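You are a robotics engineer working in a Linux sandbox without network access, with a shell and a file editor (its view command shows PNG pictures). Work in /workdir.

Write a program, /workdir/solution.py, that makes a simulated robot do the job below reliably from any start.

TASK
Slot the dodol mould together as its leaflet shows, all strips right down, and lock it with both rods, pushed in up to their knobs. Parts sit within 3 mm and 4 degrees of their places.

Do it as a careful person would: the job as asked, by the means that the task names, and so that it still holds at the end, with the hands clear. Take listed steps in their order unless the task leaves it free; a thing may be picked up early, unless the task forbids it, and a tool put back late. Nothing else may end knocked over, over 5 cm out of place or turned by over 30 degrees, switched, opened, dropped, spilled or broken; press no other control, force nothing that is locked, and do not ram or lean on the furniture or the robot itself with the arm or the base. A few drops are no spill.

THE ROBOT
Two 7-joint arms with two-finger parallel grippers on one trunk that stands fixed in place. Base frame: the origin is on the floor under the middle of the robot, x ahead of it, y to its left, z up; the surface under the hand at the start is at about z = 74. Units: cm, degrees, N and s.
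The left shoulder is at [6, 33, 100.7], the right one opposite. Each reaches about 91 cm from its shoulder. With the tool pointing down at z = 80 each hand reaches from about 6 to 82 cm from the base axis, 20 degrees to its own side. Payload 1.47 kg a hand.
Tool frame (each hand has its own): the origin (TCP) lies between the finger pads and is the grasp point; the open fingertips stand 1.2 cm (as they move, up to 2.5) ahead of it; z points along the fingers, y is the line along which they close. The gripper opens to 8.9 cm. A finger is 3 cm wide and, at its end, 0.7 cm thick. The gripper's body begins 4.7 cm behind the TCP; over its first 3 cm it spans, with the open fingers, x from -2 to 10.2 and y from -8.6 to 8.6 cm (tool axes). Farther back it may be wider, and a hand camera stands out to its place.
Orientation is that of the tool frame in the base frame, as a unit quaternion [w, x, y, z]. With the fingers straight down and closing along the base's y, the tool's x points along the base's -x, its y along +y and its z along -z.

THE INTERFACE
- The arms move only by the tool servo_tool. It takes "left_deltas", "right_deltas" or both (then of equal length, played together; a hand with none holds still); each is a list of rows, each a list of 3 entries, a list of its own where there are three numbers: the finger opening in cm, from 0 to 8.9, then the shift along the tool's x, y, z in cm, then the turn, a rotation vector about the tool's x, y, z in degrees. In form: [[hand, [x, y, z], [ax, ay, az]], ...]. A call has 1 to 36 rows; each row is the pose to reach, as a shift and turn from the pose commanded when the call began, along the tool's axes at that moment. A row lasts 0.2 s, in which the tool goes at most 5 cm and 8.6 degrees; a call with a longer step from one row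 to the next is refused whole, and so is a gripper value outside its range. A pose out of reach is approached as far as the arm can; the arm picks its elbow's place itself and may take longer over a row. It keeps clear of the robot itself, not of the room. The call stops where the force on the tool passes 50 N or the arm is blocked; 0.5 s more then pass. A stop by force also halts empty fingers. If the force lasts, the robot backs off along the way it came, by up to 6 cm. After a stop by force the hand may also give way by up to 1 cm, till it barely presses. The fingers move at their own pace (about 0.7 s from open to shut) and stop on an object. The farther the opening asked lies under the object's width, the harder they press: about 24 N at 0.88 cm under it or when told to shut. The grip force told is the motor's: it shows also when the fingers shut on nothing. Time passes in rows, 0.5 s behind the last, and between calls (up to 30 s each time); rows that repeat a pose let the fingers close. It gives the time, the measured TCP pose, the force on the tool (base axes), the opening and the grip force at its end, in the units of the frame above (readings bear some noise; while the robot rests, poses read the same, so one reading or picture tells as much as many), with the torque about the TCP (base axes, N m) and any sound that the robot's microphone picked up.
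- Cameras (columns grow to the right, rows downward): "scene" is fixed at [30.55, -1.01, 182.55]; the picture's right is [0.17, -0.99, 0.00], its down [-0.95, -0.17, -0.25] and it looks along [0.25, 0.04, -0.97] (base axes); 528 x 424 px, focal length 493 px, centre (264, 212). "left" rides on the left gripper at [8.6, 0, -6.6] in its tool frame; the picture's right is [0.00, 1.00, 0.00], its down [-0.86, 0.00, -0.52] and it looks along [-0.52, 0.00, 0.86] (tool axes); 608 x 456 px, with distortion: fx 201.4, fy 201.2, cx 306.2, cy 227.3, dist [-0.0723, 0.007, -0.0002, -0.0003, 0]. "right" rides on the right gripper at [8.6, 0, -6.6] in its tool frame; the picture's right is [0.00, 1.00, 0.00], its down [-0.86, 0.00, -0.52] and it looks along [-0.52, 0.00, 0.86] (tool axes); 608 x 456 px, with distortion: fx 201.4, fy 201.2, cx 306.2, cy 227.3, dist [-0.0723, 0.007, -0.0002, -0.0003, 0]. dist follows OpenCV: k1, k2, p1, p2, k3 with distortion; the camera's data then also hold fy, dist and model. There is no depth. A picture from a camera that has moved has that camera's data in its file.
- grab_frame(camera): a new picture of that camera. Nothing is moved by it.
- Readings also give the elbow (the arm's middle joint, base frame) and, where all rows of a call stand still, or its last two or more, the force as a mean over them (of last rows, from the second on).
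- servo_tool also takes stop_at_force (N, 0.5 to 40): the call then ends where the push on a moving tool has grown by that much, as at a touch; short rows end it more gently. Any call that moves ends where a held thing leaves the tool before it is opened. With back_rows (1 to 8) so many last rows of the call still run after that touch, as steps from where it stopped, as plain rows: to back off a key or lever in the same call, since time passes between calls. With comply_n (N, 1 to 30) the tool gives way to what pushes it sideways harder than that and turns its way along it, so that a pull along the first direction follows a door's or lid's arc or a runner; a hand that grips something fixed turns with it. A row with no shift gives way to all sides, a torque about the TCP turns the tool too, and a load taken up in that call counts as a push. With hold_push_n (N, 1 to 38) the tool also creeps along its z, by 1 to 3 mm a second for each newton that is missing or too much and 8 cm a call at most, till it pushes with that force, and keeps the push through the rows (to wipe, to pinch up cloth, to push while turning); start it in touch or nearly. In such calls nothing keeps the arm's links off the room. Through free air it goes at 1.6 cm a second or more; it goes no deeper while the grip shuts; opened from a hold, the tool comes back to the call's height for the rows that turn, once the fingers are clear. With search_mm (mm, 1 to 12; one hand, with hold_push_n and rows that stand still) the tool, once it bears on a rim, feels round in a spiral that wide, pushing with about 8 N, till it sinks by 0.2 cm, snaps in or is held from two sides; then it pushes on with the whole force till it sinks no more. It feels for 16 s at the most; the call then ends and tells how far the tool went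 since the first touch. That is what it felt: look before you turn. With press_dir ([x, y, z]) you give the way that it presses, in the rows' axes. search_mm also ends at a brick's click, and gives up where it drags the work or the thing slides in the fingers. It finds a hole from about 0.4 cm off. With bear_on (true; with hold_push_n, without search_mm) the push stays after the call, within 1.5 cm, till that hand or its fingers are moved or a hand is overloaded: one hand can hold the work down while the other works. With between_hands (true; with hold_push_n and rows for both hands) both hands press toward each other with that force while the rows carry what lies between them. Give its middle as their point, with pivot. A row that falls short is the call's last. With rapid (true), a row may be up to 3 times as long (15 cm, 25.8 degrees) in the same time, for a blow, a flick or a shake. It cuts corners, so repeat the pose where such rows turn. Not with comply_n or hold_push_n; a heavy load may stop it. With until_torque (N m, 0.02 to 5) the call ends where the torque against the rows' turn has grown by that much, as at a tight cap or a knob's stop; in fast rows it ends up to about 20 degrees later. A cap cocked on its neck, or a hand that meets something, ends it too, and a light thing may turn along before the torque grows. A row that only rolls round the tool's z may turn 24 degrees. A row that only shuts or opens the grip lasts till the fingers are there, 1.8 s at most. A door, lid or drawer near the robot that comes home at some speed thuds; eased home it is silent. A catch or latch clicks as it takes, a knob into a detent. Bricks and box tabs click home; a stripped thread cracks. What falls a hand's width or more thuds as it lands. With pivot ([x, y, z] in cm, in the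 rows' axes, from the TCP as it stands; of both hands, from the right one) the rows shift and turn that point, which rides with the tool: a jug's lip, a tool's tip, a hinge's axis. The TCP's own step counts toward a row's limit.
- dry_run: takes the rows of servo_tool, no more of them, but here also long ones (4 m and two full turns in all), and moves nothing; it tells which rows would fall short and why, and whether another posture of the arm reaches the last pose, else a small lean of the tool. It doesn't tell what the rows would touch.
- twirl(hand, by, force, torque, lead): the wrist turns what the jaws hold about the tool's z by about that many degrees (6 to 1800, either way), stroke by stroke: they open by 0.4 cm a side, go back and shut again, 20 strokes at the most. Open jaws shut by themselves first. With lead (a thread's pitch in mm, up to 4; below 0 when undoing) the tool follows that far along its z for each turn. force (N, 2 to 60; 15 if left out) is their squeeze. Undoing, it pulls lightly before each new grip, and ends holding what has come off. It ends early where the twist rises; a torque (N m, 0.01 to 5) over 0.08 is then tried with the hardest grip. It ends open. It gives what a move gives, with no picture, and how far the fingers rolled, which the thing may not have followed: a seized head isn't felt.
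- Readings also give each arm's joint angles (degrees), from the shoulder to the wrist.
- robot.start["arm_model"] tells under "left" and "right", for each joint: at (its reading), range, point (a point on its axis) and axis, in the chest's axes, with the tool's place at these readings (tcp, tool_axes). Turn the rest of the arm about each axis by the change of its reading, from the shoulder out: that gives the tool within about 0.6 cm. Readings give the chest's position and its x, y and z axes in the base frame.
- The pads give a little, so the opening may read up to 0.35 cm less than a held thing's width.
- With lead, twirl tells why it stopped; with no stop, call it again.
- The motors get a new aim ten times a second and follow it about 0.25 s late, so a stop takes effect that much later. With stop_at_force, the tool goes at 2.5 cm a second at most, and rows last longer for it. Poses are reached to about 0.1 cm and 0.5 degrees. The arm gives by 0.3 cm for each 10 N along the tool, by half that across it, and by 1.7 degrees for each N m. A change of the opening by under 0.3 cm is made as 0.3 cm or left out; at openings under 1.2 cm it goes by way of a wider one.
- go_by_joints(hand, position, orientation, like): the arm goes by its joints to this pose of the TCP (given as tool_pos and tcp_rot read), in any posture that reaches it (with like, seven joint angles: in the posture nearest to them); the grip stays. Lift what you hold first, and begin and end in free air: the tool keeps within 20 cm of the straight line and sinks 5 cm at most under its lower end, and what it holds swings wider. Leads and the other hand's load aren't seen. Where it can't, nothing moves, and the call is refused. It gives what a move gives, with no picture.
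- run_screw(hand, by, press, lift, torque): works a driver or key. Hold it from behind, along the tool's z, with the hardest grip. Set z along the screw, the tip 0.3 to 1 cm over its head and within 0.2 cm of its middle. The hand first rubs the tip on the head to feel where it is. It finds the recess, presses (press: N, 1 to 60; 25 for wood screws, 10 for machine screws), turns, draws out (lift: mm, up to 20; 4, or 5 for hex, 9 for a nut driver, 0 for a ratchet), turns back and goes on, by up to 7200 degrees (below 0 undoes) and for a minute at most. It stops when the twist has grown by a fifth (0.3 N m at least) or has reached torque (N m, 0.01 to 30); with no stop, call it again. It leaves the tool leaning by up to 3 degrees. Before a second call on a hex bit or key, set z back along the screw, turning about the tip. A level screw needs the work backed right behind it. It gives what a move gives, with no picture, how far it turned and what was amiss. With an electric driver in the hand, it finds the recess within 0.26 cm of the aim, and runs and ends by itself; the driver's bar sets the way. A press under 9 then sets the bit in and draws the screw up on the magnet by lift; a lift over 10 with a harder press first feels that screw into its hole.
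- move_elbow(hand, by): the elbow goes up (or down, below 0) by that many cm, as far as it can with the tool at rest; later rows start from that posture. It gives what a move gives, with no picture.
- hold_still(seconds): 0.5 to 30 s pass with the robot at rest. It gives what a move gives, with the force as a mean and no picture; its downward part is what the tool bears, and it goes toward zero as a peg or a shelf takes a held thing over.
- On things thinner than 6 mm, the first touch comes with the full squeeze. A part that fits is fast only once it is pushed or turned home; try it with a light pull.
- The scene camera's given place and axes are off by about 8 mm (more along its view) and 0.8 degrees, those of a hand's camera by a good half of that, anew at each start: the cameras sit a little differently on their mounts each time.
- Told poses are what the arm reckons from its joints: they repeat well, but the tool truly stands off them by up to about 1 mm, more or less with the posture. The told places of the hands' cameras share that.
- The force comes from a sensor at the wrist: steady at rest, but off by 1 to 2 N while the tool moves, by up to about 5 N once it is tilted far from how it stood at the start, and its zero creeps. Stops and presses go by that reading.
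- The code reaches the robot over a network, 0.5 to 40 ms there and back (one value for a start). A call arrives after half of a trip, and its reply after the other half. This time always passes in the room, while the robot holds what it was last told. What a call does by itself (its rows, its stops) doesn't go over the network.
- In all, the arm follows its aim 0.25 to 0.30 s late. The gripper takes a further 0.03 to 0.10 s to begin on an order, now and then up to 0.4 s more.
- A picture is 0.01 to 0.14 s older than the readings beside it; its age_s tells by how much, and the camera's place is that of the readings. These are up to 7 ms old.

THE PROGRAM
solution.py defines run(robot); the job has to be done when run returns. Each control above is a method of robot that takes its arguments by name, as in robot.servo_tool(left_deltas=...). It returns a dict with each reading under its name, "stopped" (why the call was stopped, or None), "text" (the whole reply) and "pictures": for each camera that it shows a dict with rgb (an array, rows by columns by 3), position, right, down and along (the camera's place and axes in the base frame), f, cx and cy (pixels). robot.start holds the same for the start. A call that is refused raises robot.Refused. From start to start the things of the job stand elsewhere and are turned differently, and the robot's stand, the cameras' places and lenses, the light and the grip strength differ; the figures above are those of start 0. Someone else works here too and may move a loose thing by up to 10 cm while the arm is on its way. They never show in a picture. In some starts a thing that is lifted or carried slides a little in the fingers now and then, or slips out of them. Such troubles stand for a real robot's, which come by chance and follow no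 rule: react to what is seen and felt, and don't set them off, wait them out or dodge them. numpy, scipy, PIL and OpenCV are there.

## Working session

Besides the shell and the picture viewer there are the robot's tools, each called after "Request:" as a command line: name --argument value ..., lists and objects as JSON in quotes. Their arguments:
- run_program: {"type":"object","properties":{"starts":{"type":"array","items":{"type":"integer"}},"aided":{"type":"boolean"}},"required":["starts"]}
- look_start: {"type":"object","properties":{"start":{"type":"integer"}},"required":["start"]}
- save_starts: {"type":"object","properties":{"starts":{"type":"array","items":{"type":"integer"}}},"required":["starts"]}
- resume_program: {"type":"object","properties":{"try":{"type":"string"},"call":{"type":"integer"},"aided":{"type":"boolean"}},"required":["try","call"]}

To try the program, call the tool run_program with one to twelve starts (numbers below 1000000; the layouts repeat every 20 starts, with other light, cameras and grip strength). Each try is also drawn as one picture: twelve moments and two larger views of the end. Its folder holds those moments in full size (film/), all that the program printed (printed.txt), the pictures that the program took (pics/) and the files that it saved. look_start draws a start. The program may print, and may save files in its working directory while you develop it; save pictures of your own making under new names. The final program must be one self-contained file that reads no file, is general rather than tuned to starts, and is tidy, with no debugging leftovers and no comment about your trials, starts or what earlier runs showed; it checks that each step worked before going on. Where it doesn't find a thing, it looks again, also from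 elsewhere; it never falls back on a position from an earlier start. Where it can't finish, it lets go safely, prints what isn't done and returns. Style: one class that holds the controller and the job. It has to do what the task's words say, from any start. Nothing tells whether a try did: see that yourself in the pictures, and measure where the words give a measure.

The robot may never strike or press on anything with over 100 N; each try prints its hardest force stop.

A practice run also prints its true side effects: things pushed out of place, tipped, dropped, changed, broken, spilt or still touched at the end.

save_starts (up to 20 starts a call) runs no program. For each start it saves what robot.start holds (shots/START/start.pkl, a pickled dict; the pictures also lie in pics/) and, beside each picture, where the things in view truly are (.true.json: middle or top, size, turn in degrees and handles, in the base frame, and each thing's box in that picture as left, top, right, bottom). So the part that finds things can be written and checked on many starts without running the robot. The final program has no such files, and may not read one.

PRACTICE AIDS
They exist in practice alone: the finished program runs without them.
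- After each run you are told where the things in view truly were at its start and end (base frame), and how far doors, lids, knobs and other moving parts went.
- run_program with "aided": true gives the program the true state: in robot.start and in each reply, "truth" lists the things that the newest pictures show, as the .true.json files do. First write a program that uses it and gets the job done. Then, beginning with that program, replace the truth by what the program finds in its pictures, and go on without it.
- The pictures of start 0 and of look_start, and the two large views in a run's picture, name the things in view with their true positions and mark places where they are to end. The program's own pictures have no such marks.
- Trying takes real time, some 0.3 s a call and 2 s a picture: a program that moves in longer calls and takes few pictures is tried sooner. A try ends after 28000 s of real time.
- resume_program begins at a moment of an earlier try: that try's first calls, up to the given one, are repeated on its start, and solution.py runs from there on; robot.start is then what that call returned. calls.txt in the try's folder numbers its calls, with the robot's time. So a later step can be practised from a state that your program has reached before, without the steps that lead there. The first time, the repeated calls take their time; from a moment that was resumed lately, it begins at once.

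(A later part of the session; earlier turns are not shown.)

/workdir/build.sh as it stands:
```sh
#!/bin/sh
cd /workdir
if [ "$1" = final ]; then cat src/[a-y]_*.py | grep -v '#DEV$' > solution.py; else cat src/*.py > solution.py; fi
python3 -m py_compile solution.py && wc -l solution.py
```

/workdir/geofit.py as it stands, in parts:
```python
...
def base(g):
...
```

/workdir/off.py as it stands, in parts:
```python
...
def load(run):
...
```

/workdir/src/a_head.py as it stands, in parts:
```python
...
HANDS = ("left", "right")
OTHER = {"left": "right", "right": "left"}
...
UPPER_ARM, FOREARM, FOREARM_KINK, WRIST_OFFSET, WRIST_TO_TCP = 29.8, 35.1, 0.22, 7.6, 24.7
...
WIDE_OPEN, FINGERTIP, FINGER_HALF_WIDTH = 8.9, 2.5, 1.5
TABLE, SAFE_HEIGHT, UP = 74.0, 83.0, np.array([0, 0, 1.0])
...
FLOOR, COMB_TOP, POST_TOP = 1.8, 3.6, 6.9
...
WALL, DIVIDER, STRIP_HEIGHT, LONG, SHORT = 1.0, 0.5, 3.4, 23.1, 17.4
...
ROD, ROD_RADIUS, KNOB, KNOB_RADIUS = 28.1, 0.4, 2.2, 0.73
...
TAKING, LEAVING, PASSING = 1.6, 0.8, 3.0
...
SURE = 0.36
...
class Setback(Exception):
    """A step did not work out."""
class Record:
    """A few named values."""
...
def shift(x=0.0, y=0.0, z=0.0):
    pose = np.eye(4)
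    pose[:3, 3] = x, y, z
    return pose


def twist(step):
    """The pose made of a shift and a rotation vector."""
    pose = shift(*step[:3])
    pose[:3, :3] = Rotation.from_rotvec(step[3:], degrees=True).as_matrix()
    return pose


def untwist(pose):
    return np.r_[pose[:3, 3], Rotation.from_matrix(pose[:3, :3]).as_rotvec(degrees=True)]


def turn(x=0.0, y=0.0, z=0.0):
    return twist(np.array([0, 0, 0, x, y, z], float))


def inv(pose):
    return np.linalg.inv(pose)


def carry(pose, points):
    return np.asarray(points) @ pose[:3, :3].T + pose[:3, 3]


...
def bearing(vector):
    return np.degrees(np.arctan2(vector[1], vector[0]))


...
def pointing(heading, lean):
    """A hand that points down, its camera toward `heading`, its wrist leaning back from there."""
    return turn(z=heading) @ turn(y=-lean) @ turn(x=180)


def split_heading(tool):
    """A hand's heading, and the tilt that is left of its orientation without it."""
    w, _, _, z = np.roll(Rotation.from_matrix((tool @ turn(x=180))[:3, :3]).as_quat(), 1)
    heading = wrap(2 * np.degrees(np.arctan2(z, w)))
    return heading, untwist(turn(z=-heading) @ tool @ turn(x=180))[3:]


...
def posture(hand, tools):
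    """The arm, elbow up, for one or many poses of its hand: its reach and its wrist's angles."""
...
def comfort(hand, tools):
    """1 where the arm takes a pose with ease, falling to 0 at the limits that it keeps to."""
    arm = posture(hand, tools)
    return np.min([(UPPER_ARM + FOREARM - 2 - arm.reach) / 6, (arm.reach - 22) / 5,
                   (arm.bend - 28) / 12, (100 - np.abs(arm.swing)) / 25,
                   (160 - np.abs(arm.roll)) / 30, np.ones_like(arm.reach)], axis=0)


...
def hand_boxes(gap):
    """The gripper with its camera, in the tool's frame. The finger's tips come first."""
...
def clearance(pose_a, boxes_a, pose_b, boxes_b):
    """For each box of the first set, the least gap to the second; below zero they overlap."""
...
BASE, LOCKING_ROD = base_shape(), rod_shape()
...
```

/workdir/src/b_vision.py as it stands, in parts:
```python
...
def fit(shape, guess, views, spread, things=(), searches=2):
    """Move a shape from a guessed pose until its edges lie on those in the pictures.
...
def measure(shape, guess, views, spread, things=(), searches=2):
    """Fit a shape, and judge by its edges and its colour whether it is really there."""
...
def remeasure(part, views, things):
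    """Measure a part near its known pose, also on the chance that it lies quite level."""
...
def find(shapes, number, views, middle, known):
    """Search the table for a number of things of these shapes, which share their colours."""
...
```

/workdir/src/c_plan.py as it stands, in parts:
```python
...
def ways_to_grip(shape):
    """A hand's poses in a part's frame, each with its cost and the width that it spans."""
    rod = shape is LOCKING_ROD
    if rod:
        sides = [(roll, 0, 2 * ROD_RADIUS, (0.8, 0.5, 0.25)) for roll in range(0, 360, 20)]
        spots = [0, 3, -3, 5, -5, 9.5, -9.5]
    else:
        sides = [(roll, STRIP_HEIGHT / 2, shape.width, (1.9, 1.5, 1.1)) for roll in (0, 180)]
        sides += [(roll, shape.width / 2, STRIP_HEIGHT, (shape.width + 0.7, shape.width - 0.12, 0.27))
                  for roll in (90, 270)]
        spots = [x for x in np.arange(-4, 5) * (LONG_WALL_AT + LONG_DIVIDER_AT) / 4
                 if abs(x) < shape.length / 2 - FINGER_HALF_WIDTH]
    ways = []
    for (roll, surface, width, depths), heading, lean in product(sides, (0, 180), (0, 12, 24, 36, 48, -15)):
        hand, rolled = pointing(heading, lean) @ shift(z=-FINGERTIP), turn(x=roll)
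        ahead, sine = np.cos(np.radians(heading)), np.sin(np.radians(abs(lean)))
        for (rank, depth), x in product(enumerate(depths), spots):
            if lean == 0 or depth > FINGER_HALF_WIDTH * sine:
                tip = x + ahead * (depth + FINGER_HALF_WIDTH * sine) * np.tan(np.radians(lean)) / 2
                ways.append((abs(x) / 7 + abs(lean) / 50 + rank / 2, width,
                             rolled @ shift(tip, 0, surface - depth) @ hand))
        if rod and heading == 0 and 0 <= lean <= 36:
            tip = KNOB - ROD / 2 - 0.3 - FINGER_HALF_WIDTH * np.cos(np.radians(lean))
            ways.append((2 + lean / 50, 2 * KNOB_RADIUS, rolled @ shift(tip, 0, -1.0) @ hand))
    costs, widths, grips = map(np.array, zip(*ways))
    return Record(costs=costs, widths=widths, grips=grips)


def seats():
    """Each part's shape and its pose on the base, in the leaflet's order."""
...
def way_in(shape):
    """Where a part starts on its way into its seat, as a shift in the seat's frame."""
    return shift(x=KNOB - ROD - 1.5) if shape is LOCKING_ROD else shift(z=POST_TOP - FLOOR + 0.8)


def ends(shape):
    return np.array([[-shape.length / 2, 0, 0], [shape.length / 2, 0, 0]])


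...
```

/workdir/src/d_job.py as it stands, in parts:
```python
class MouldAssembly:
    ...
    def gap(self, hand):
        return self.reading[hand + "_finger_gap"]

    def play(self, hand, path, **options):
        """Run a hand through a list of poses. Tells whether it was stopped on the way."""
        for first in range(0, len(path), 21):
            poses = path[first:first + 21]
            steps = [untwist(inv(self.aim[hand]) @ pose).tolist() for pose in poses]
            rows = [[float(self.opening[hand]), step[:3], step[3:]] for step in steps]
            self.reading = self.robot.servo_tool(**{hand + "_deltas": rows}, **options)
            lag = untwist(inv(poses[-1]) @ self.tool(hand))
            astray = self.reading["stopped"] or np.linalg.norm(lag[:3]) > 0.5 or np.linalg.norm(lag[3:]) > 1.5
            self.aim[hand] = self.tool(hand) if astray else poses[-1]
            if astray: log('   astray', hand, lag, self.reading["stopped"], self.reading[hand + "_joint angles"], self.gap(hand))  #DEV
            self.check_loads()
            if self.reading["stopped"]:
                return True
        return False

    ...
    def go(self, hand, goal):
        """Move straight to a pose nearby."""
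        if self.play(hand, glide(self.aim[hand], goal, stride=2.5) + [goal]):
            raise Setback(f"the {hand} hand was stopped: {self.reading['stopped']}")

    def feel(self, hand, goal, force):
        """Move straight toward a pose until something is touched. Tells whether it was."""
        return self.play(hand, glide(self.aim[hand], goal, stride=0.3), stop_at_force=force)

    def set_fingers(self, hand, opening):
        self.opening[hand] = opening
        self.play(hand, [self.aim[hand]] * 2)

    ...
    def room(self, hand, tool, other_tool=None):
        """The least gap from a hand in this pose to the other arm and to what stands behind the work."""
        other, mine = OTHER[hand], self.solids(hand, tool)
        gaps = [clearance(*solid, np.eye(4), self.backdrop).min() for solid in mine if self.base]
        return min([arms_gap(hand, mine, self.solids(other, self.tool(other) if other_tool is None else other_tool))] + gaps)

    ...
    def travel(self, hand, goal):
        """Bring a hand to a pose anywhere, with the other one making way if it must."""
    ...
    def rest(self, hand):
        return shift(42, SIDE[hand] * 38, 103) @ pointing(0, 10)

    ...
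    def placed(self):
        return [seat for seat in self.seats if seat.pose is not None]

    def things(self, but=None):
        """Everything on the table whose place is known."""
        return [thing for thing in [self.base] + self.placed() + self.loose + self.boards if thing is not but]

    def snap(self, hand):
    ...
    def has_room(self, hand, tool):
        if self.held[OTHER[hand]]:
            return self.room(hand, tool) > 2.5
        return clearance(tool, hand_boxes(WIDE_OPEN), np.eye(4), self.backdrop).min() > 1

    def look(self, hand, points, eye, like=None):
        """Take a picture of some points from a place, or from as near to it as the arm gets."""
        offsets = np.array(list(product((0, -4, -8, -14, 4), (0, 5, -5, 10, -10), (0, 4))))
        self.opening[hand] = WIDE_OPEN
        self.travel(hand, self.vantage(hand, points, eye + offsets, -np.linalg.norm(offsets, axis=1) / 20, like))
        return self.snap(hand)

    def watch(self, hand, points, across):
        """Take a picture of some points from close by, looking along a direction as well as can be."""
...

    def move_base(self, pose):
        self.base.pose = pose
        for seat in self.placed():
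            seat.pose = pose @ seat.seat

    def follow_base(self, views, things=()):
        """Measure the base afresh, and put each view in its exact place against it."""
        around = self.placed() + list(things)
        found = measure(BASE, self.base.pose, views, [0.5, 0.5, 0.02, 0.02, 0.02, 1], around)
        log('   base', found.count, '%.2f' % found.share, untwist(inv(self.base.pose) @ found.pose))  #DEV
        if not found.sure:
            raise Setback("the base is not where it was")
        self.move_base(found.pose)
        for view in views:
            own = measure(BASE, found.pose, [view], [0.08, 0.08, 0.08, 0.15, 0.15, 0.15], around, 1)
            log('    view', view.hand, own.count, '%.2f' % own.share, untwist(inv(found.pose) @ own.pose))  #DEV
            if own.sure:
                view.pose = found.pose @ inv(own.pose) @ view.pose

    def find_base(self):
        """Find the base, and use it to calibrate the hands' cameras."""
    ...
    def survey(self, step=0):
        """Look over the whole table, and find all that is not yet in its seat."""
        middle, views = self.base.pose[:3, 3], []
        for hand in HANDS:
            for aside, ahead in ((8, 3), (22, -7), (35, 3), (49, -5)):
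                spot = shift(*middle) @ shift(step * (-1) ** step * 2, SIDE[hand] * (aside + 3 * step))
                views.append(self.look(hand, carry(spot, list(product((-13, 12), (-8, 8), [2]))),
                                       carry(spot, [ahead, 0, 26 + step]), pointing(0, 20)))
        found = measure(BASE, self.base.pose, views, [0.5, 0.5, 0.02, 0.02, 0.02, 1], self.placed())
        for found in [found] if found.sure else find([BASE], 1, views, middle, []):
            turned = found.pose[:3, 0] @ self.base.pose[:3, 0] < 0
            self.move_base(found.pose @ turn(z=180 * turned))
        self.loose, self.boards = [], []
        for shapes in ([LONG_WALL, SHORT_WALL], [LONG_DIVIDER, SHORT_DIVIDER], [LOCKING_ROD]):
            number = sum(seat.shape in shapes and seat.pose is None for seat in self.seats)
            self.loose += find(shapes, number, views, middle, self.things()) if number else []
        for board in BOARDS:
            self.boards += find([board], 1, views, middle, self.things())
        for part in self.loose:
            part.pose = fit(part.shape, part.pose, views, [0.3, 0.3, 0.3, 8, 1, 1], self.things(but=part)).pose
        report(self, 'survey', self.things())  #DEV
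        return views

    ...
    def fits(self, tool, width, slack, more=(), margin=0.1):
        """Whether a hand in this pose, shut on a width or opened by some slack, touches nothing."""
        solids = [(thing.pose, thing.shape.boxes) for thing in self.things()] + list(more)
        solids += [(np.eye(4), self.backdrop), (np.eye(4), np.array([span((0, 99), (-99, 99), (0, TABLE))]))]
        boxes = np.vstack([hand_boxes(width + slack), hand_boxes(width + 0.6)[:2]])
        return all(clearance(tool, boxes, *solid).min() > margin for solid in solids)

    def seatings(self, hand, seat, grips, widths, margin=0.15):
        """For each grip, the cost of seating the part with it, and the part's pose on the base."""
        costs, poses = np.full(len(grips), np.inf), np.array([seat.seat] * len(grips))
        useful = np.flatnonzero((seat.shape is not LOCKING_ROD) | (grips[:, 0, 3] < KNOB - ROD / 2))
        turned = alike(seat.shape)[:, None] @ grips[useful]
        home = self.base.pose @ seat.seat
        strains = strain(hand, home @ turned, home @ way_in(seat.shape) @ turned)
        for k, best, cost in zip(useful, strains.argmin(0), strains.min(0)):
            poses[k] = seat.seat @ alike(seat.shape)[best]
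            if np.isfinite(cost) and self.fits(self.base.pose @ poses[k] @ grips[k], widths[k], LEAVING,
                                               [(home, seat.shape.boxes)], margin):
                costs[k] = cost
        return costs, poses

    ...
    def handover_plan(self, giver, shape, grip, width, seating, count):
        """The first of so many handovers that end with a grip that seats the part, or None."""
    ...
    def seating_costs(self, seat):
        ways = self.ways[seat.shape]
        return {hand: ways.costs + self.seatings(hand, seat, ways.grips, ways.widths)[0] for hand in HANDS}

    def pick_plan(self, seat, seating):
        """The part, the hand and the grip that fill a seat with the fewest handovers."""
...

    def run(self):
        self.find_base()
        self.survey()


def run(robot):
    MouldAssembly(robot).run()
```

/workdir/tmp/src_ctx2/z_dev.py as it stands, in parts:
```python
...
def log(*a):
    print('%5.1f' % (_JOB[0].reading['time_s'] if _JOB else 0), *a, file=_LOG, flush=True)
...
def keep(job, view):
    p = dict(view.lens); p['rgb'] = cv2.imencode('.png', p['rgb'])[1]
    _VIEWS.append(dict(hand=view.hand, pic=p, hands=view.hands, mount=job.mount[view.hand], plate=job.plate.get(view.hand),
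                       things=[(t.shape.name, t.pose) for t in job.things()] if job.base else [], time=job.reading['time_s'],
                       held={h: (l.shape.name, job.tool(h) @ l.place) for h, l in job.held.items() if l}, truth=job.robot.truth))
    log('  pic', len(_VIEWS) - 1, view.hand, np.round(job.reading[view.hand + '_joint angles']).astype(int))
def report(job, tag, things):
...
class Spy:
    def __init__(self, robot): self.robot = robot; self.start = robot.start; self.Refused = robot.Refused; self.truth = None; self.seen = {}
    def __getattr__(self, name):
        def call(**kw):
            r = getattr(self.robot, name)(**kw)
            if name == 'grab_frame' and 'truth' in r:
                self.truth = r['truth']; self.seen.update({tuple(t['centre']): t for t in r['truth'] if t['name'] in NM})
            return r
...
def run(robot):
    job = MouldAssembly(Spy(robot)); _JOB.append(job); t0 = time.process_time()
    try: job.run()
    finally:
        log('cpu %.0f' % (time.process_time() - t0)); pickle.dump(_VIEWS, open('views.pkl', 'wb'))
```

```bash
cd /workdir && python3 - <<'E'
p='src/a_head.py'; s=open(p).read()
s=s.replace('''(UPPER_ARM + FOREARM - 2 - arm.reach) / 6, (arm.reach - 22) / 5,
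                   (arm.bend - 28) / 12,''','''(UPPER_ARM + FOREARM - 0.7 - arm.reach) / 7, (arm.reach - 22) / 5,
                   (arm.bend - 8) / 30,''')
open(p,'w').write(s)
p='src/c_plan.py'; s=open(p).read()
s=s.replace("(1.9, 1.5, 1.1)","(1.9, 1.4, 1.0)")
open(p,'w').write(s)
E
(python3 t8.py 1 4 8 10 14 > tmp/o1.txt & python3 t8.py 13 17 19 11 0 > tmp/o2.txt; wait; cat tmp/o1.txt tmp/o2.txt); python3 - <<'E'
import json,glob
for f in glob.glob('/workdir/shots/13/pics/*scene.true.json'):
    d=json.load(open(f));d=d['things'] if isinstance(d,dict) else d
    for t in d:
        if 'short mould' in t['name'] or 'strip board' in t['name']: print(t)
E
```

```text
1 [67.  2.] 2 4s L(3,15|0.6) L(0,0|0.0) L(0,0|0.0) L(0,0|0.0) R(0,15|1.3) R(0,0|0.5) R(0,15|0.3) R(0,15|0.3) R(0,0|0.0) L(0,0|0.0)>R(-14,0|2.0) L(0,0|0.0)>R(-14,0|2.0)
4 [65. -1.] 1 5s L(3,15|0.6) L(0,0|0.0) L(0,0|0.0) L(0,0|0.0) R(0,15|1.3) R(5,0|1.2)>L(-5,0|1.2) R(-0,12|0.2) R(0,0|0.0) R(0,0|0.0) L(0,0|0.0)>R(-14,0|2.0) L(0,0|0.0)>R(-14,0|2.0)
8 [68. -2.] 4 5s L(0,0|0.0)>R(7,12|1.2)>L(-0,36|0.7) L(0,0|0.0) L(-0,12|0.2) L(0,0|0.0) R(0,15|1.3) R(0,0|0.5) R(-0,12|0.2) R(-0,12|0.2) R(-0,12|0.2) FAIL[grip[0, 0]] L(0,0|0.0)>R(-14,0|2.0)
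10 [67.  3.] 4 4s L(3,15|0.6) L(-9,0|2.3)>R(-0,0|0.0) L(0,0|0.0) L(0,0|0.0) R(0,15|1.3) R(0,0|0.5) R(0,15|0.3) R(0,15|0.3) R(-0,12|0.2) L(0,0|0.0)>R(-14,0|2.0) L(0,0|0.0)>R(-14,0|2.0)
14 [65.  7.] 4 4s L(0,0|0.0) L(0,0|0.0) L(0,0|0.0) L(0,0|0.0) R(0,15|1.3) R(0,0|0.5) R(0,15|0.3) R(-0,12|0.2) R(-0,12|0.2) L(0,0|0.0)>R(-14,0|2.0) L(0,0|0.0)>R(-14,0|2.0)
13 [70. -2.] 6 4s L(0,0|0.0)>R(7,12|1.2)>L(-5,36|1.4) L(0,0|0.0) L(-3,12|0.6) L(0,15|0.3) R(-5,0|1.2) R(0,0|1.0)>L(-5,15|2.0) R(-0,12|0.2) R(-0,12|0.2) R(-0,12|0.2) FAIL[grip[0, 0]] L(0,0|0.0)>R(-14,0|2.0)
17 [69.  8.] 5 4s L(-3,12|0.6) L(0,0|0.0) L(0,0|0.0) L(0,0|0.0) R(0,0|0.0)>L(7,12|1.2)>R(-5,15|2.0) R(-5,0|1.2) L(-5,12|0.9) R(-0,12|0.2) R(-0,12|0.2) FAIL[grip[0, 0]] L(0,0|0.0)>R(-14,0|2.0)
19 [60. 13.] 3 5s L(0,0|0.0) L(0,0|0.0) L(0,0|0.0) L(0,0|0.0) L(-0,15|1.3) R(-0,0|0.5) L(0,0|0.0) R(0,15|0.3) R(0,15|0.3) L(0,0|0.0)>R(-14,0|2.0) L(0,0|0.0)>R(-14,0|2.0)
11 [49.  9.] 4 5s L(0,0|0.0) L(0,15|0.3) L(0,0|0.0) L(0,15|0.3) L(0,0|0.5) L(0,0|1.0)>R(-5,15|2.0) L(-0,0|0.0) R(0,0|0.0) R(0,0|0.0) L(0,0|0.0)>R(-14,0|2.0) L(0,0|0.0)>R(-14,0|2.0)
0 [55.  8.] -6 5s L(0,0|0.0) L(0,0|1.0)>R(5,15|1.0) L(0,0|0.0) L(0,0|0.0) L(0,0|0.5) R(0,0|0.5) R(0,15|0.3) R(0,0|0.0) R(0,0|0.0) L(0,0|0.0)>R(-14,0|2.0) L(0,0|0.0)>R(-14,0|2.0)
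{'name': 'short mould wall', 'centre': [55.3, -30.5, 74.9], 'size': [17.4, 1.0, 3.4], 'yaw': -87.0, 'tilt': 105, 'foot_top_z': [74.0, 75.8], 'box': [312, 121, 345, 169]}
{'name': 'short mould wall', 'centre': [68.2, -37.8, 76.9], 'size': [17.4, 1.0, 3.4], 'yaw': -2.0, 'tilt': 0, 'foot_top_z': [75.2, 78.6], 'box': [286, 91, 331, 123]}
{'name': 'mould strip board', 'centre': [68.3, -33.2, 75.1], 'size': [25.0, 22.0, 2.2], 'yaw': -92.0, 'tilt': 0, 'foot_top_z': [74.0, 76.2], 'box': [254, 78, 345, 165]}
```

```bash
cd /workdir && cat > t9.py <<'E'
from off import *
for (bx,by,a) in ((70,-2,6),(69,8,5)):
    B=shift(bx,by,74)@turn(z=a);seat=seats()[9];h='right'
    for hd,lean in ((0,0),(0,12),(0,24),(0,36),(0,-15),(180,0),(180,-15),(180,-30)):
      g=shift(KNOB-ROD/2-.3-1.5,0,-1)@pointing(hd,lean)@shift(z=-2.5);o=''
      for roll in (0,10,20,30,40):
        t=np.array([B@seat.seat@turn(x=-roll)@g,B@seat.seat@way_in(LOCKING_ROD)@turn(x=-roll)@g]);p=posture(h,t)
        hb=hand_boxes(2.3)
        o+=' | %d: c%s r%s fit %.1f'%(roll,comfort(h,t).round(1),p.reach.round(),clearance(t[0],hb,B,BASE.boxes).min())
      print(bx,by,hd,lean,o)
E
python3 t9.py
```

```text
70 -2 0 0  | 0: c[-0.4 -0.6] r[67. 69.] fit 0.3 | 10: c[ 0.2 -0. ] r[63. 64.] fit 0.3 | 20: c[0.8 0.6] r[58. 60.] fit 0.3 | 30: c[0.3 0.5] r[55. 57.] fit 0.2 | 40: c[-0.2  0.1] r[52. 54.] fit 0.1
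70 -2 0 12  | 0: c[-0.3 -0.9] r[67. 70.] fit 0.3 | 10: c[ 0.3 -0.3] r[62. 66.] fit 0.3 | 20: c[0.9 0.3] r[58. 62.] fit 0.3 | 30: c[0.3 0.7] r[55. 59.] fit 0.3 | 40: c[-0.4  0.2] r[52. 57.] fit 0.3
70 -2 0 24  | 0: c[-0.3 -1.1] r[66. 72.] fit 0.4 | 10: c[ 0.2 -0.6] r[62. 68.] fit 0.4 | 20: c[ 0.8 -0. ] r[59. 65.] fit 0.4 | 30: c[0.7 0.4] r[56. 62.] fit 0.4 | 40: c[ 0.4 -0. ] r[54. 59.] fit 0.4
70 -2 0 36  | 0: c[-0.4 -1.4] r[67. 74.] fit 0.6 | 10: c[ 0.1 -0.9] r[63. 71.] fit 0.6 | 20: c[ 0.6 -0.5] r[60. 67.] fit 0.6 | 30: c[ 0.5 -0.1] r[58. 65.] fit 0.6 | 40: c[-0.1  0. ] r[56. 63.] fit 0.6
70 -2 0 -15  | 0: c[-0.6 -0.4] r[68. 67.] fit 0.1 | 10: c[0.  0.2] r[64. 63.] fit -0.1 | 20: c[0.6 0.7] r[60. 59.] fit -0.2 | 30: c[0.8 0.3] r[57. 56.] fit -0.2 | 40: c[ 0.5 -0.5] r[55. 53.] fit -0.2
70 -2 180 0  | 0: c[-0.4 -0.6] r[67. 69.] fit 0.3 | 10: c[ 0.2 -0. ] r[63. 64.] fit 0.3 | 20: c[0.8 0.6] r[58. 60.] fit 0.3 | 30: c[0.3 0.5] r[55. 57.] fit 0.2 | 40: c[-0.2  0.1] r[52. 54.] fit 0.1
70 -2 180 -15  | 0: c[-0.3 -0.9] r[66. 71.] fit 0.4 | 10: c[ 0.3 -0.3] r[62. 67.] fit 0.4 | 20: c[0.8 0.2] r[58. 63.] fit 0.4 | 30: c[0.4 0.7] r[55. 60.] fit 0.4 | 40: c[-0.   0.7] r[52. 57.] fit 0.3
70 -2 180 -30  | 0: c[-0.3 -1.3] r[67. 73.] fit 0.5 | 10: c[ 0.2 -0.7] r[63. 69.] fit 0.5 | 20: c[ 0.7 -0.2] r[60. 66.] fit 0.5 | 30: c[0.9 0.2] r[57. 63.] fit 0.5 | 40: c[0.7 0.5] r[55. 61.] fit 0.5
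69 8 0 0  | 0: c[-0.6 -0.3] r[69. 66.] fit 0.3 | 10: c[-0.   0.3] r[64. 62.] fit 0.3 | 20: c[0.5 0.9] r[60. 58.] fit 0.3 | 30: c[0.5 0.2] r[57. 54.] fit 0.2 | 40: c[ 0.1 -0.8] r[55. 51.] fit 0.1
69 8 0 12  | 0: c[-0.5 -0.4] r[67. 67.] fit 0.3 | 10: c[0.2 0.2] r[63. 63.] fit 0.3 | 20: c[0.7 0.8] r[59. 59.] fit 0.3 | 30: c[0.3 0.6] r[56. 56.] fit 0.3 | 40: c[-1.   0.3] r[53. 53.] fit 0.3
69 8 0 24  | 0: c[-0.3 -0.6] r[66. 68.] fit 0.4 | 10: c[0.2 0. ] r[63. 64.] fit 0.4 | 20: c[0.7 0.5] r[59. 61.] fit 0.4 | 30: c[0.5 0.6] r[56. 58.] fit 0.4 | 40: c[ 0. -0.] r[54. 56.] fit 0.4
69 8 0 36  | 0: c[-0.2 -0.8] r[66. 69.] fit 0.6 | 10: c[ 0.2 -0.2] r[63. 66.] fit 0.6 | 20: c[0.6 0.2] r[60. 63.] fit 0.6 | 30: c[0.7 0.4] r[58. 60.] fit 0.6 | 40: c[ 0.1 -0.2] r[56. 58.] fit 0.6
69 8 0 -15  | 0: c[-1.  -0.2] r[71. 66.] fit 0.1 | 10: c[-0.4  0.4] r[67. 62.] fit -0.1 | 20: c[0.2 0.9] r[63. 58.] fit -0.2 | 30: c[0.6 0.4] r[60. 55.] fit -0.2 | 40: c[ 0.8 -0. ] r[58. 52.] fit -0.2
69 8 180 0  | 0: c[-0.6 -0.3] r[69. 66.] fit 0.3 | 10: c[-0.   0.3] r[64. 62.] fit 0.3 | 20: c[0.5 0.9] r[60. 58.] fit 0.3 | 30: c[0.5 0.2] r[57. 54.] fit 0.2 | 40: c[ 0.1 -0.8] r[55. 51.] fit 0.1
69 8 180 -15  | 0: c[-0.4 -0.4] r[67. 67.] fit 0.4 | 10: c[0.2 0.2] r[63. 63.] fit 0.4 | 20: c[0.7 0.7] r[59. 59.] fit 0.4 | 30: c[0.3 0.7] r[56. 56.] fit 0.4 | 40: c[-0.7  0.4] r[53. 54.] fit 0.3
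69 8 180 -30  | 0: c[-0.3 -0.7] r[66. 69.] fit 0.5 | 10: c[ 0.2 -0.1] r[63. 65.] fit 0.5 | 20: c[0.7 0.4] r[59. 62.] fit 0.5 | 30: c[0.7 0.8] r[57. 59.] fit 0.5 | 40: c[0.4 1. ] r[55. 57.] fit 0.5
```

```bash
cd /workdir && python3 - <<'E'
p='/workdir/src/d_job.py'; s=open(p).read()
s=s.replace('''            if np.isfinite(cost) and self.fits(self.base.pose @ poses[k] @ grips[k], widths[k], LEAVING,
                                               [(home, seat.shape.boxes)], margin):''','''            part = self.base.pose @ poses[k]
            if np.isfinite(cost) and self.fits(part @ grips[k], widths[k], LEAVING, [(part, seat.shape.boxes)], margin):''')
s=s.replace("hand_boxes(width + 0.6)[:2]","hand_boxes(width + 0.7)[:2]")
s=s.replace('''            astray = self.reading["stopped"] or np.linalg.norm(lag[:3]) > 0.5 or np.linalg.norm(lag[3:]) > 1.5''','''            astray = self.reading["stopped"] or np.linalg.norm(lag[:3]) > 0.17 or np.linalg.norm(lag[3:]) > 0.65''')
s=s.replace('''self.reading[hand + "_joint angles"], self.gap(hand))  #DEV''','''self.reading[hand + "_wrist_force"], self.gap(hand))  #DEV''')
s=s.replace('''    def feel(self, hand, goal, force):''','''    def nudge(self, hand, position):
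        """Bring a hand exactly to a position nearby, and leave its orientation alone."""
        for _ in range(3):
            miss = position - self.tool(hand)[:3, 3]
            if np.abs(miss @ self.aim[hand][:3, :3]).max() > 0.055:
                self.go(hand, shift(*miss) @ self.aim[hand])

    def feel(self, hand, goal, force):''')
s=s.replace('''        if self.held[OTHER[hand]]:
            return self.room(hand, tool) > 2.5
''','''        load = self.held[OTHER[hand]]
        if load:
            return all(self.room(hand, tool, other_tool) > 2.5 for other_tool in [None] + load.sweep)
''')
a=s.index('    def run(self)'); b=s.index('\n\ndef run(robot)')
s=s[:a]+'''    # ------------------------------------------------------------ taking parts

    def relocate(self, part, views):
        found = remeasure(part, views, self.things(but=part))
        log('   relocate', part.shape.name, found.count, '%.2f %.2f' % (found.share, found.coloured), untwist(inv(part.pose) @ found.pose))  #DEV
        if not found.sure:
            raise Setback(f"a {part.shape.name} is not where it was")
        part.pose = found.pose

    def sight(self, hand, views):
        """Measure how a part sits between the fingers, in which it may have slid or swung."""
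        load, tool = self.held[hand], self.tool(hand)
        squeezed = np.abs(load.place[1, :3])
        spread = np.r_[0.7 - 0.5 * squeezed, 0.8 + 2.5 * squeezed]
        spread[3] *= 0.01 if load.shape is LOCKING_ROD else 1
        tries = []
        for swing in (0, 6, -6, 13, -13, 22, -22):
            tries.append(measure(load.shape, tool @ turn(y=swing) @ load.place, views, spread, self.things()))
            if tries[0].sure and tries[0].share > SURE + 0.1:
                break
        found = max(tries, key=lambda one: (one.sure, one.share))
        log('   sight', len(tries), found.count, '%.2f %.2f' % (found.share, found.coloured), untwist(inv(tool @ load.place) @ found.pose))  #DEV
        if not found.sure:
            raise Setback(f"the {load.shape.name} is not seen in the fingers")
        load.place = inv(tool) @ found.pose

    def grip(self, hand, part, k, slack, views):
        """Bring a hand that stands back from a part onto it, and shut it."""
        grip, width = self.ways[part.shape].grips[k], self.ways[part.shape].widths[k]
        self.opening[hand] = width + slack
        self.go(hand, part.pose @ grip @ shift(z=-5))
        touched = self.feel(hand, part.pose @ grip, 8)
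        if touched:
            self.go(hand, self.aim[hand] @ shift(z=-0.1))
        self.relocate(part, views + [self.snap(hand)])
        miss = untwist(inv(self.tool(hand)) @ part.pose @ grip)
        log('   grip miss', miss, touched)  #DEV
        if abs(miss[0]) > 1 or abs(miss[1]) > slack / 2 or miss[2] > 0.6:
            raise Setback(f"the fingers did not get round the {part.shape.name}")
        self.go(hand, self.aim[hand] @ twist(miss * [0, 1, 0, 0, 0, 1]))
        place = twist(untwist(inv(self.tool(hand)) @ part.pose @ grip) * [1, 0, 1, 0, 1, 0]) @ inv(grip)
        self.set_fingers(hand, 0)
        log('   shut', self.gap(hand), self.reading[hand + '_wrist_force'], self.reading[hand + '_wrist_torque'])  #DEV
        if not max(width - 0.45, 0.12) < self.gap(hand) < width + 0.2:
            self.set_fingers(hand, width + slack)
            raise Setback(f"the fingers did not close on the {part.shape.name}")
        self.held[hand] = Record(shape=part.shape, place=place, width=width, gap=self.gap(hand), sweep=[])

    def release(self, hand, slack):
        """Let a part go, and draw the hand back from it."""
        load, self.held[hand] = self.held[hand], None
        self.set_fingers(hand, load.width + slack)
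        self.go(hand, self.aim[hand] @ shift(z=-6))

    def pick(self, part, hand, k):
        log('PICK', part.shape.name, part.pose[:3, 3], hand, untwist(self.ways[part.shape].grips[k]))  #DEV
        self.opening[hand] = WIDE_OPEN
        self.travel(hand, shift(z=4) @ part.pose @ self.ways[part.shape].grips[k] @ shift(z=-5))
        views = [self.snap(hand)]
        self.relocate(part, views)
        self.grip(hand, part, k, TAKING, views)
        self.loose.remove(part)
        self.go(hand, shift(z=3) @ self.aim[hand])
        log('   lifted', self.gap(hand), self.reading[hand + '_wrist_force'], self.reading[hand + '_wrist_torque'])  #DEV

    def hand_over(self, giver, k, pose):
        taker, load = OTHER[giver], self.held[giver]
        grip = self.ways[load.shape].grips[k]
        log('HANDOVER', giver, untwist(pose), untwist(grip))  #DEV
        self.travel(giver, pose @ inv(load.place))
        self.opening[taker] = self.ways[load.shape].widths[k] + PASSING
        self.travel(taker, pose @ grip @ shift(z=-8))
        views = [self.snap(taker), self.snap(giver)]
        self.sight(giver, views)
        self.grip(taker, Record(shape=load.shape, pose=self.tool(giver) @ load.place), k, PASSING, views)
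        self.release(giver, PASSING)
        log('   handed', self.gap(taker), self.reading[taker + '_wrist_force'], self.reading[taker + '_wrist_torque'])  #DEV

    def fetch(self, seat):
        """Get a part into a grip that can seat it. Tells the hand, and the part's pose on the base."""
        seating = self.seating_costs(seat)
        if not any(self.held.values()):
            self.pick(*self.pick_plan(seat, seating))
        for _ in range(4):
            hand = "left" if self.held["left"] else "right"
            grip, width = inv(self.held[hand].place), self.held[hand].width
            costs, poses = self.seatings(hand, seat, grip[None], [width], 0)
            if np.isfinite(costs[0]):
                return hand, poses[0]
            plan = (self.handover_plan(hand, seat.shape, grip, width, seating, 1)
                    or self.handover_plan(hand, seat.shape, grip, width, seating, 2))
            if not plan:
                break
            self.hand_over(hand, *plan)
        raise Setback(f"no grip was found that seats the {seat.shape.name}")

    # ------------------------------------------------------------ seating parts

    def survey_work(self, hand, views):
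        """Measure the base and the part that a hand holds over it."""
        load = self.held[hand]
        self.follow_base(views, [Record(shape=load.shape, pose=self.tool(hand) @ load.place)])
        self.sight(hand, views)

    def line_up(self, hand, target, look):
        """Bring the held part to a pose over the base, and correct it by what `look` shows."""
        load = self.held[hand]
        for _ in range(4):
            if self.feel(hand, self.base.pose @ target @ inv(load.place), 8):
                raise Setback(f"the {load.shape.name} met something on its way")
            self.survey_work(hand, look())
            goal, part = self.base.pose @ target, self.tool(hand) @ load.place
            miss = untwist(inv(goal) @ part)
            log('   line up', miss)  #DEV
            if np.abs(miss[:3]).max() < 0.35 and np.abs(miss[4:]).max() < 0.45 and abs(miss[3]) < 1.2:
                break
        self.nudge(hand, self.tool(hand)[:3, 3] + goal[:3, 3] - part[:3, 3])

    def slot_in(self, hand, home):
        """Lower a strip into its slots."""
        other, load = OTHER[hand], self.held[hand]
        drop = 0.5 + (COMB_TOP - FLOOR if load.shape.length == LONG else STRIP_HEIGHT)
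        self.travel(hand, self.base.pose @ home @ way_in(load.shape) @ inv(load.place))
        pose = self.base.pose @ home
        load.sweep = [pose @ inv(load.place)]
        points = carry(pose, list(product(np.linspace(-0.5, 0.5, 7) * load.shape.length, [0], (0, 3.5, 7))))
        self.survey_work(hand, [self.watch(other, points, pose[:3, 1]), self.snap(hand)])
        for force in (10, 14, 20):
            self.line_up(hand, home @ shift(z=drop), lambda: [self.snap(other), self.snap(hand)])
            over = self.aim[hand]
            self.feel(hand, shift(z=-drop - 0.2) @ over, force)
            height = (inv(self.base.pose @ home) @ self.tool(hand) @ load.place)[2, 3]
            log('   lowered %.2f' % height, self.reading[hand + '_wrist_force'], self.reading[hand + '_wrist_torque'])  #DEV
            if height < 0.3:
                return self.release(hand, LEAVING)
            self.go(hand, over)
        raise Setback(f"the {load.shape.name} does not go down")

    def misfit(self, seat, views):
        """How far each end of a seated part lies from its place, in the part's own frame."""
        spread = [0.5, 0.1, 0.1, 0.01, 0.3, 0.3] if seat.shape is LOCKING_ROD else [0.2, 0.15, 0.4, 1.5, 2, 0.6]
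        found = measure(seat.shape, seat.pose, views, spread, self.things(but=seat))
        off = carry(inv(seat.pose) @ found.pose, ends(seat.shape)) - ends(seat.shape)
        log('   misfit', found.count, '%.2f %.2f' % (found.share, found.coloured), off.ravel())  #DEV
        return off if found.sure else None

    def install(self, seat):
        hand, home = self.fetch(seat)
        self.slot_in(hand, home)
        seat.pose = self.base.pose @ seat.seat
        self.opening[hand] = WIDE_OPEN
        self.go(hand, shift(z=3) @ self.aim[hand])
        views = [self.snap(OTHER[hand]), self.snap(hand)]
        self.follow_base(views)
        self.misfit(seat, views)

    def run(self):
        for hand in HANDS:
            self.travel(hand, self.rest(hand))
        self.find_base()
        self.survey()
        for seat in self.seats[:9]:
            self.install(seat)
'''+s[b:]
s=s.replace('''            part.pose = fit(part.shape, part.pose, views, [0.3, 0.3, 0.3, 8, 1, 1], self.things(but=part)).pose''','''            part.pose = remeasure(part, views, self.things(but=part)).pose''')
s=s.replace('''        for found in [found] if found.sure else find([BASE], 1, views, middle, []):
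            turned = found.pose[:3, 0] @ self.base.pose[:3, 0] < 0
            self.move_base(found.pose @ turn(z=180 * turned))''','''        for found in [found] if found.sure else find([BASE], 1, views, middle, []):
            turned = found.pose[:3, 0] @ self.base.pose[:3, 0] < 0
            self.move_base(found.pose @ turn(z=180 * turned))''')
s=s.replace('''    def move_base(self, pose):
        self.base.pose = pose
        for seat in self.placed():
            seat.pose = pose @ seat.seat
''','''    def move_base(self, pose):
        self.base.pose = shift(*pose[:2, 3], TABLE) @ turn(z=bearing(pose[:, 0]))
        for seat in self.placed():
            seat.pose = self.base.pose @ seat.seat
''')
s=s.replace('''        found = measure(BASE, self.base.pose, views, [0.5, 0.5, 0.02, 0.02, 0.02, 1], around)
        log('   base', found.count, '%.2f' % found.share, untwist(inv(self.base.pose) @ found.pose))  #DEV
        if not found.sure:
            raise Setback("the base is not where it was")
        self.move_base(found.pose)
        for view in views:
            own = measure(BASE, found.pose, [view], [0.08, 0.08, 0.08, 0.15, 0.15, 0.15], around, 1)
            log('    view', view.hand, own.count, '%.2f' % own.share, untwist(inv(found.pose) @ own.pose))  #DEV
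            if own.sure:
                view.pose = found.pose @ inv(own.pose) @ view.pose''','''        found = measure(BASE, self.base.pose, views, [0.5, 0.5, 0.05, 0.05, 0.05, 1], around)
        log('   base', found.count, '%.2f' % found.share, untwist(inv(self.base.pose) @ found.pose))  #DEV
        if not found.sure:
            raise Setback("the base is not where it was")
        self.move_base(found.pose)
        for view in views:
            own = measure(BASE, self.base.pose, [view], [0.1, 0.1, 0.1, 0.2, 0.2, 0.2], around, 1)
            log('    view', view.hand, own.count, '%.2f' % own.share, untwist(inv(self.base.pose) @ own.pose))  #DEV
            if own.sure:
                view.pose = self.base.pose @ inv(own.pose) @ view.pose''')
s=s.replace("        self.base.pose = pose\n        log('calibrated'","        self.move_base(pose)\n        log('calibrated'")
open(p,'w').write(s)
p='/workdir/src/z_dev.py'; s=open(p).read()
s=s.replace('''    try: job.run()
''','''    try: job.run()
    except Setback as e: log('SETBACK', e)
''')
s=s.replace("log('  pic', len(_VIEWS) - 1, view.hand, np.round(job.reading[view.hand + '_joint angles']).astype(int))","log('  pic', len(_VIEWS) - 1, view.hand, 'call', job.robot.calls)")
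s=s.replace("self.seen = {}\n","self.seen = {}; self.calls = 0\n").replace("            r = getattr(self.robot, name)(**kw)\n","            r = getattr(self.robot, name)(**kw); self.calls += 1\n")
open(p,'w').write(s)
E
./build.sh
```

```text
1318 solution.py
```

Request:
run_program --starts '[16]' --aided true

```text
start 16: the program ran to its end; ended at 56 s after 25 calls; force stops 0; side effects: none; picture: runs/013_start16/film.png
truly, at the start (base frame, cm): mould base middle [59.1, 3.4, 77.5], turned -87.0 degrees; long divider middle [56.1, 43.2, 76.9], turned 1.0 degrees; long mould wall middle [56.2, 38.7, 76.9], turned 1.0 degrees; long mould wall middle [56.3, 34.2, 76.9], turned 1.0 degrees; long divider middle [56.4, 30.2, 76.9], turned 1.0 degrees; short divider middle [59.1, -18.5, 76.9], turned 5.0 degrees; short mould wall middle [59.5, -23.1, 76.9], turned 5.0 degrees; short divider middle [59.9, -27.7, 76.9], turned 5.0 degrees; short mould wall middle [60.3, -32.2, 76.9], turned 5.0 degrees; short divider middle [60.6, -36.8, 76.9], turned 5.0 degrees; locking rod middle [56.5, 25.9, 75.6], turned -179.0 degrees; locking rod middle [56.6, 22.2, 75.6], turned -179.0 degrees; mould rod board middle [56.3, 32.7, 75.1], turned -89.0 degrees; mould strip board middle [59.9, -27.7, 75.1], turned -85.0 degrees
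truly, at the end (base frame, cm): mould base middle [52.5, 1.8, 77.5], turned -87.0 degrees; long divider middle [56.1, 43.2, 76.9], turned 1.0 degrees; long mould wall middle [56.2, 38.7, 76.9], turned 1.0 degrees; long mould wall middle [56.3, 34.2, 76.9], turned 1.0 degrees; long divider middle [56.4, 30.2, 76.9], turned 1.0 degrees; short divider middle [59.1, -18.5, 76.9], turned 5.0 degrees; short mould wall middle [59.5, -23.1, 76.9], turned 5.0 degrees; short divider middle [59.9, -27.7, 76.9], turned 5.0 degrees; short mould wall middle [60.3, -32.2, 76.9], turned 5.0 degrees; short divider middle [60.6, -36.8, 76.9], turned 5.0 degrees; locking rod middle [56.5, 25.9, 75.6], turned -179.0 degrees; locking rod middle [56.6, 22.2, 75.6], turned -179.0 degrees; mould rod board middle [56.3, 32.7, 75.1], turned -89.0 degrees; mould leaflet middle [88.3, 0.3, 87.3], turned -75.0 degrees; mould strip board middle [59.9, -27.7, 75.1], turned -85.0 degrees
```

```bash
cd /workdir && cat runs/013_start16/log.txt | grep -v ' pic ' | head -120 | cut -c1-170
```

```text
 30.1    astray left [ 0.1  -0.1   0.1  -1.81 -0.4   3.07] None [0.0, 0.3, -0.1] 8.87
 31.1    astray left [ 0.2  -0.1   0.09 -1.82 -0.31  2.96] None [0.0, -0.2, -0.2] 8.87
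 31.1 UNWIND left [175.3, -74.2, -89.3, 89.1, -99.1, 107.8, 121.9]
 31.9    astray left [-6.8  -0.1  12.24  0.24 -0.07 -0.31] None [0.0, 0.2, -0.4] 8.87
 39.5    astray left [ 0.2   0.1  -0.15 -0.16 -0.1  -0.21] None [0.2, -0.2, -0.4] 8.87
 55.8 SETBACK the cameras did not see the base well enough
 55.8 cpu 2
```

View /workdir/runs/013_start16/film.png

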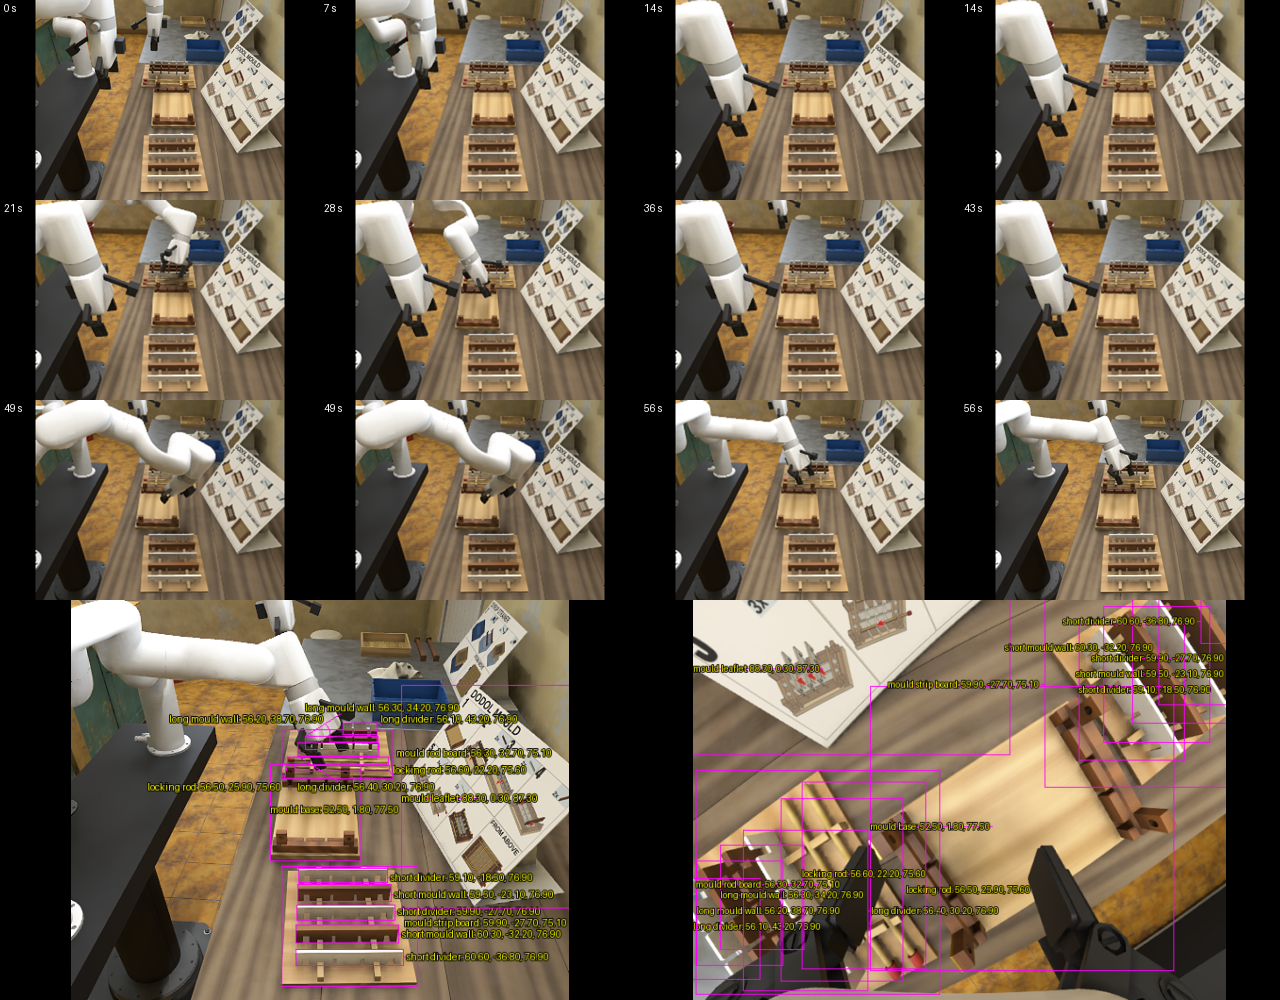

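```bash
cd /workdir && cat runs/013_start16/calls.txt | cut -c1-150; python3 - <<'E'
from off import *
V=views('013')
for v in V:
    print(v.d['time'],v.hand,v.pose[:3,3],[t['centre'] for t in v.d['truth'] if t['name']=='mould base'], split_heading(v.hands[0][0]), v.hands[0][0][:3,3])
E
```

```text
1 4.9 s servo_tool
2 6.9 s servo_tool
3 11.7 s servo_tool
4 13.7 s servo_tool
5 15.7 s servo_tool
6 15.7 s grab_frame
7 21.4 s servo_tool
8 21.4 s grab_frame
9 23.4 s servo_tool
10 23.4 s grab_frame
11 28.3 s servo_tool
12 30.1 s servo_tool
13 31.1 s servo_tool
14 31.9 s servo_tool
15 36.1 s go_by_joints
16 39.5 s servo_tool
17 39.5 s grab_frame
18 43.0 s servo_tool
19 47.9 s servo_tool
20 48.9 s servo_tool
21 48.9 s grab_frame
22 53.8 s servo_tool
23 53.8 s grab_frame
24 55.8 s servo_tool
25 55.8 s grab_frame
15.7 left [ 49.48  21.99 110.29] [[59.1, 3.4, 77.5]] (np.float64(0.1166919749652493), array([ -0.14, -21.9 ,  -0.  ])) [ 43.98  21.94 100.99]
21.4 left [55.98  9.49 97.98] [[59.1, 3.4, 77.5]] (np.float64(-119.86283435627507), array([ -0.13, -30.06,  -0.  ])) [58.13 13.09 87.99]
23.4 left [52.93  3.54 96.02] [[52.5, 1.8, 77.5]] (np.float64(-135.0448144006699), array([  0.21, -15.13,  -0.  ])) [57.72  8.2  87.42]
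39.5 left [58.91  0.47 98.19] [[52.5, 1.8, 77.5]] (np.float64(45.16673584016732), array([ -0.26, -29.9 ,   0.  ])) [56.06 -2.55 88.2 ]
48.9 right [55.99 -2.52 98.06] [[52.5, 1.8, 77.5]] (np.float64(134.94282779402738), array([ -0.16, -30.18,   0.  ])) [58.84 -5.44 88.01]
53.8 right [ 53.09   3.38 100.05] [[52.5, 1.8, 77.5]] (np.float64(0.1186247599304977), array([ -0.03, -30.13,  -0.  ])) [48.81  3.38 89.99]
55.8 right [59.15  6.36 98.03] [[52.5, 1.8, 77.5]] (np.float64(-30.260401554095978), array([ -0.01, -30.15,  -0.  ])) [55.41  8.46 87.98]
```

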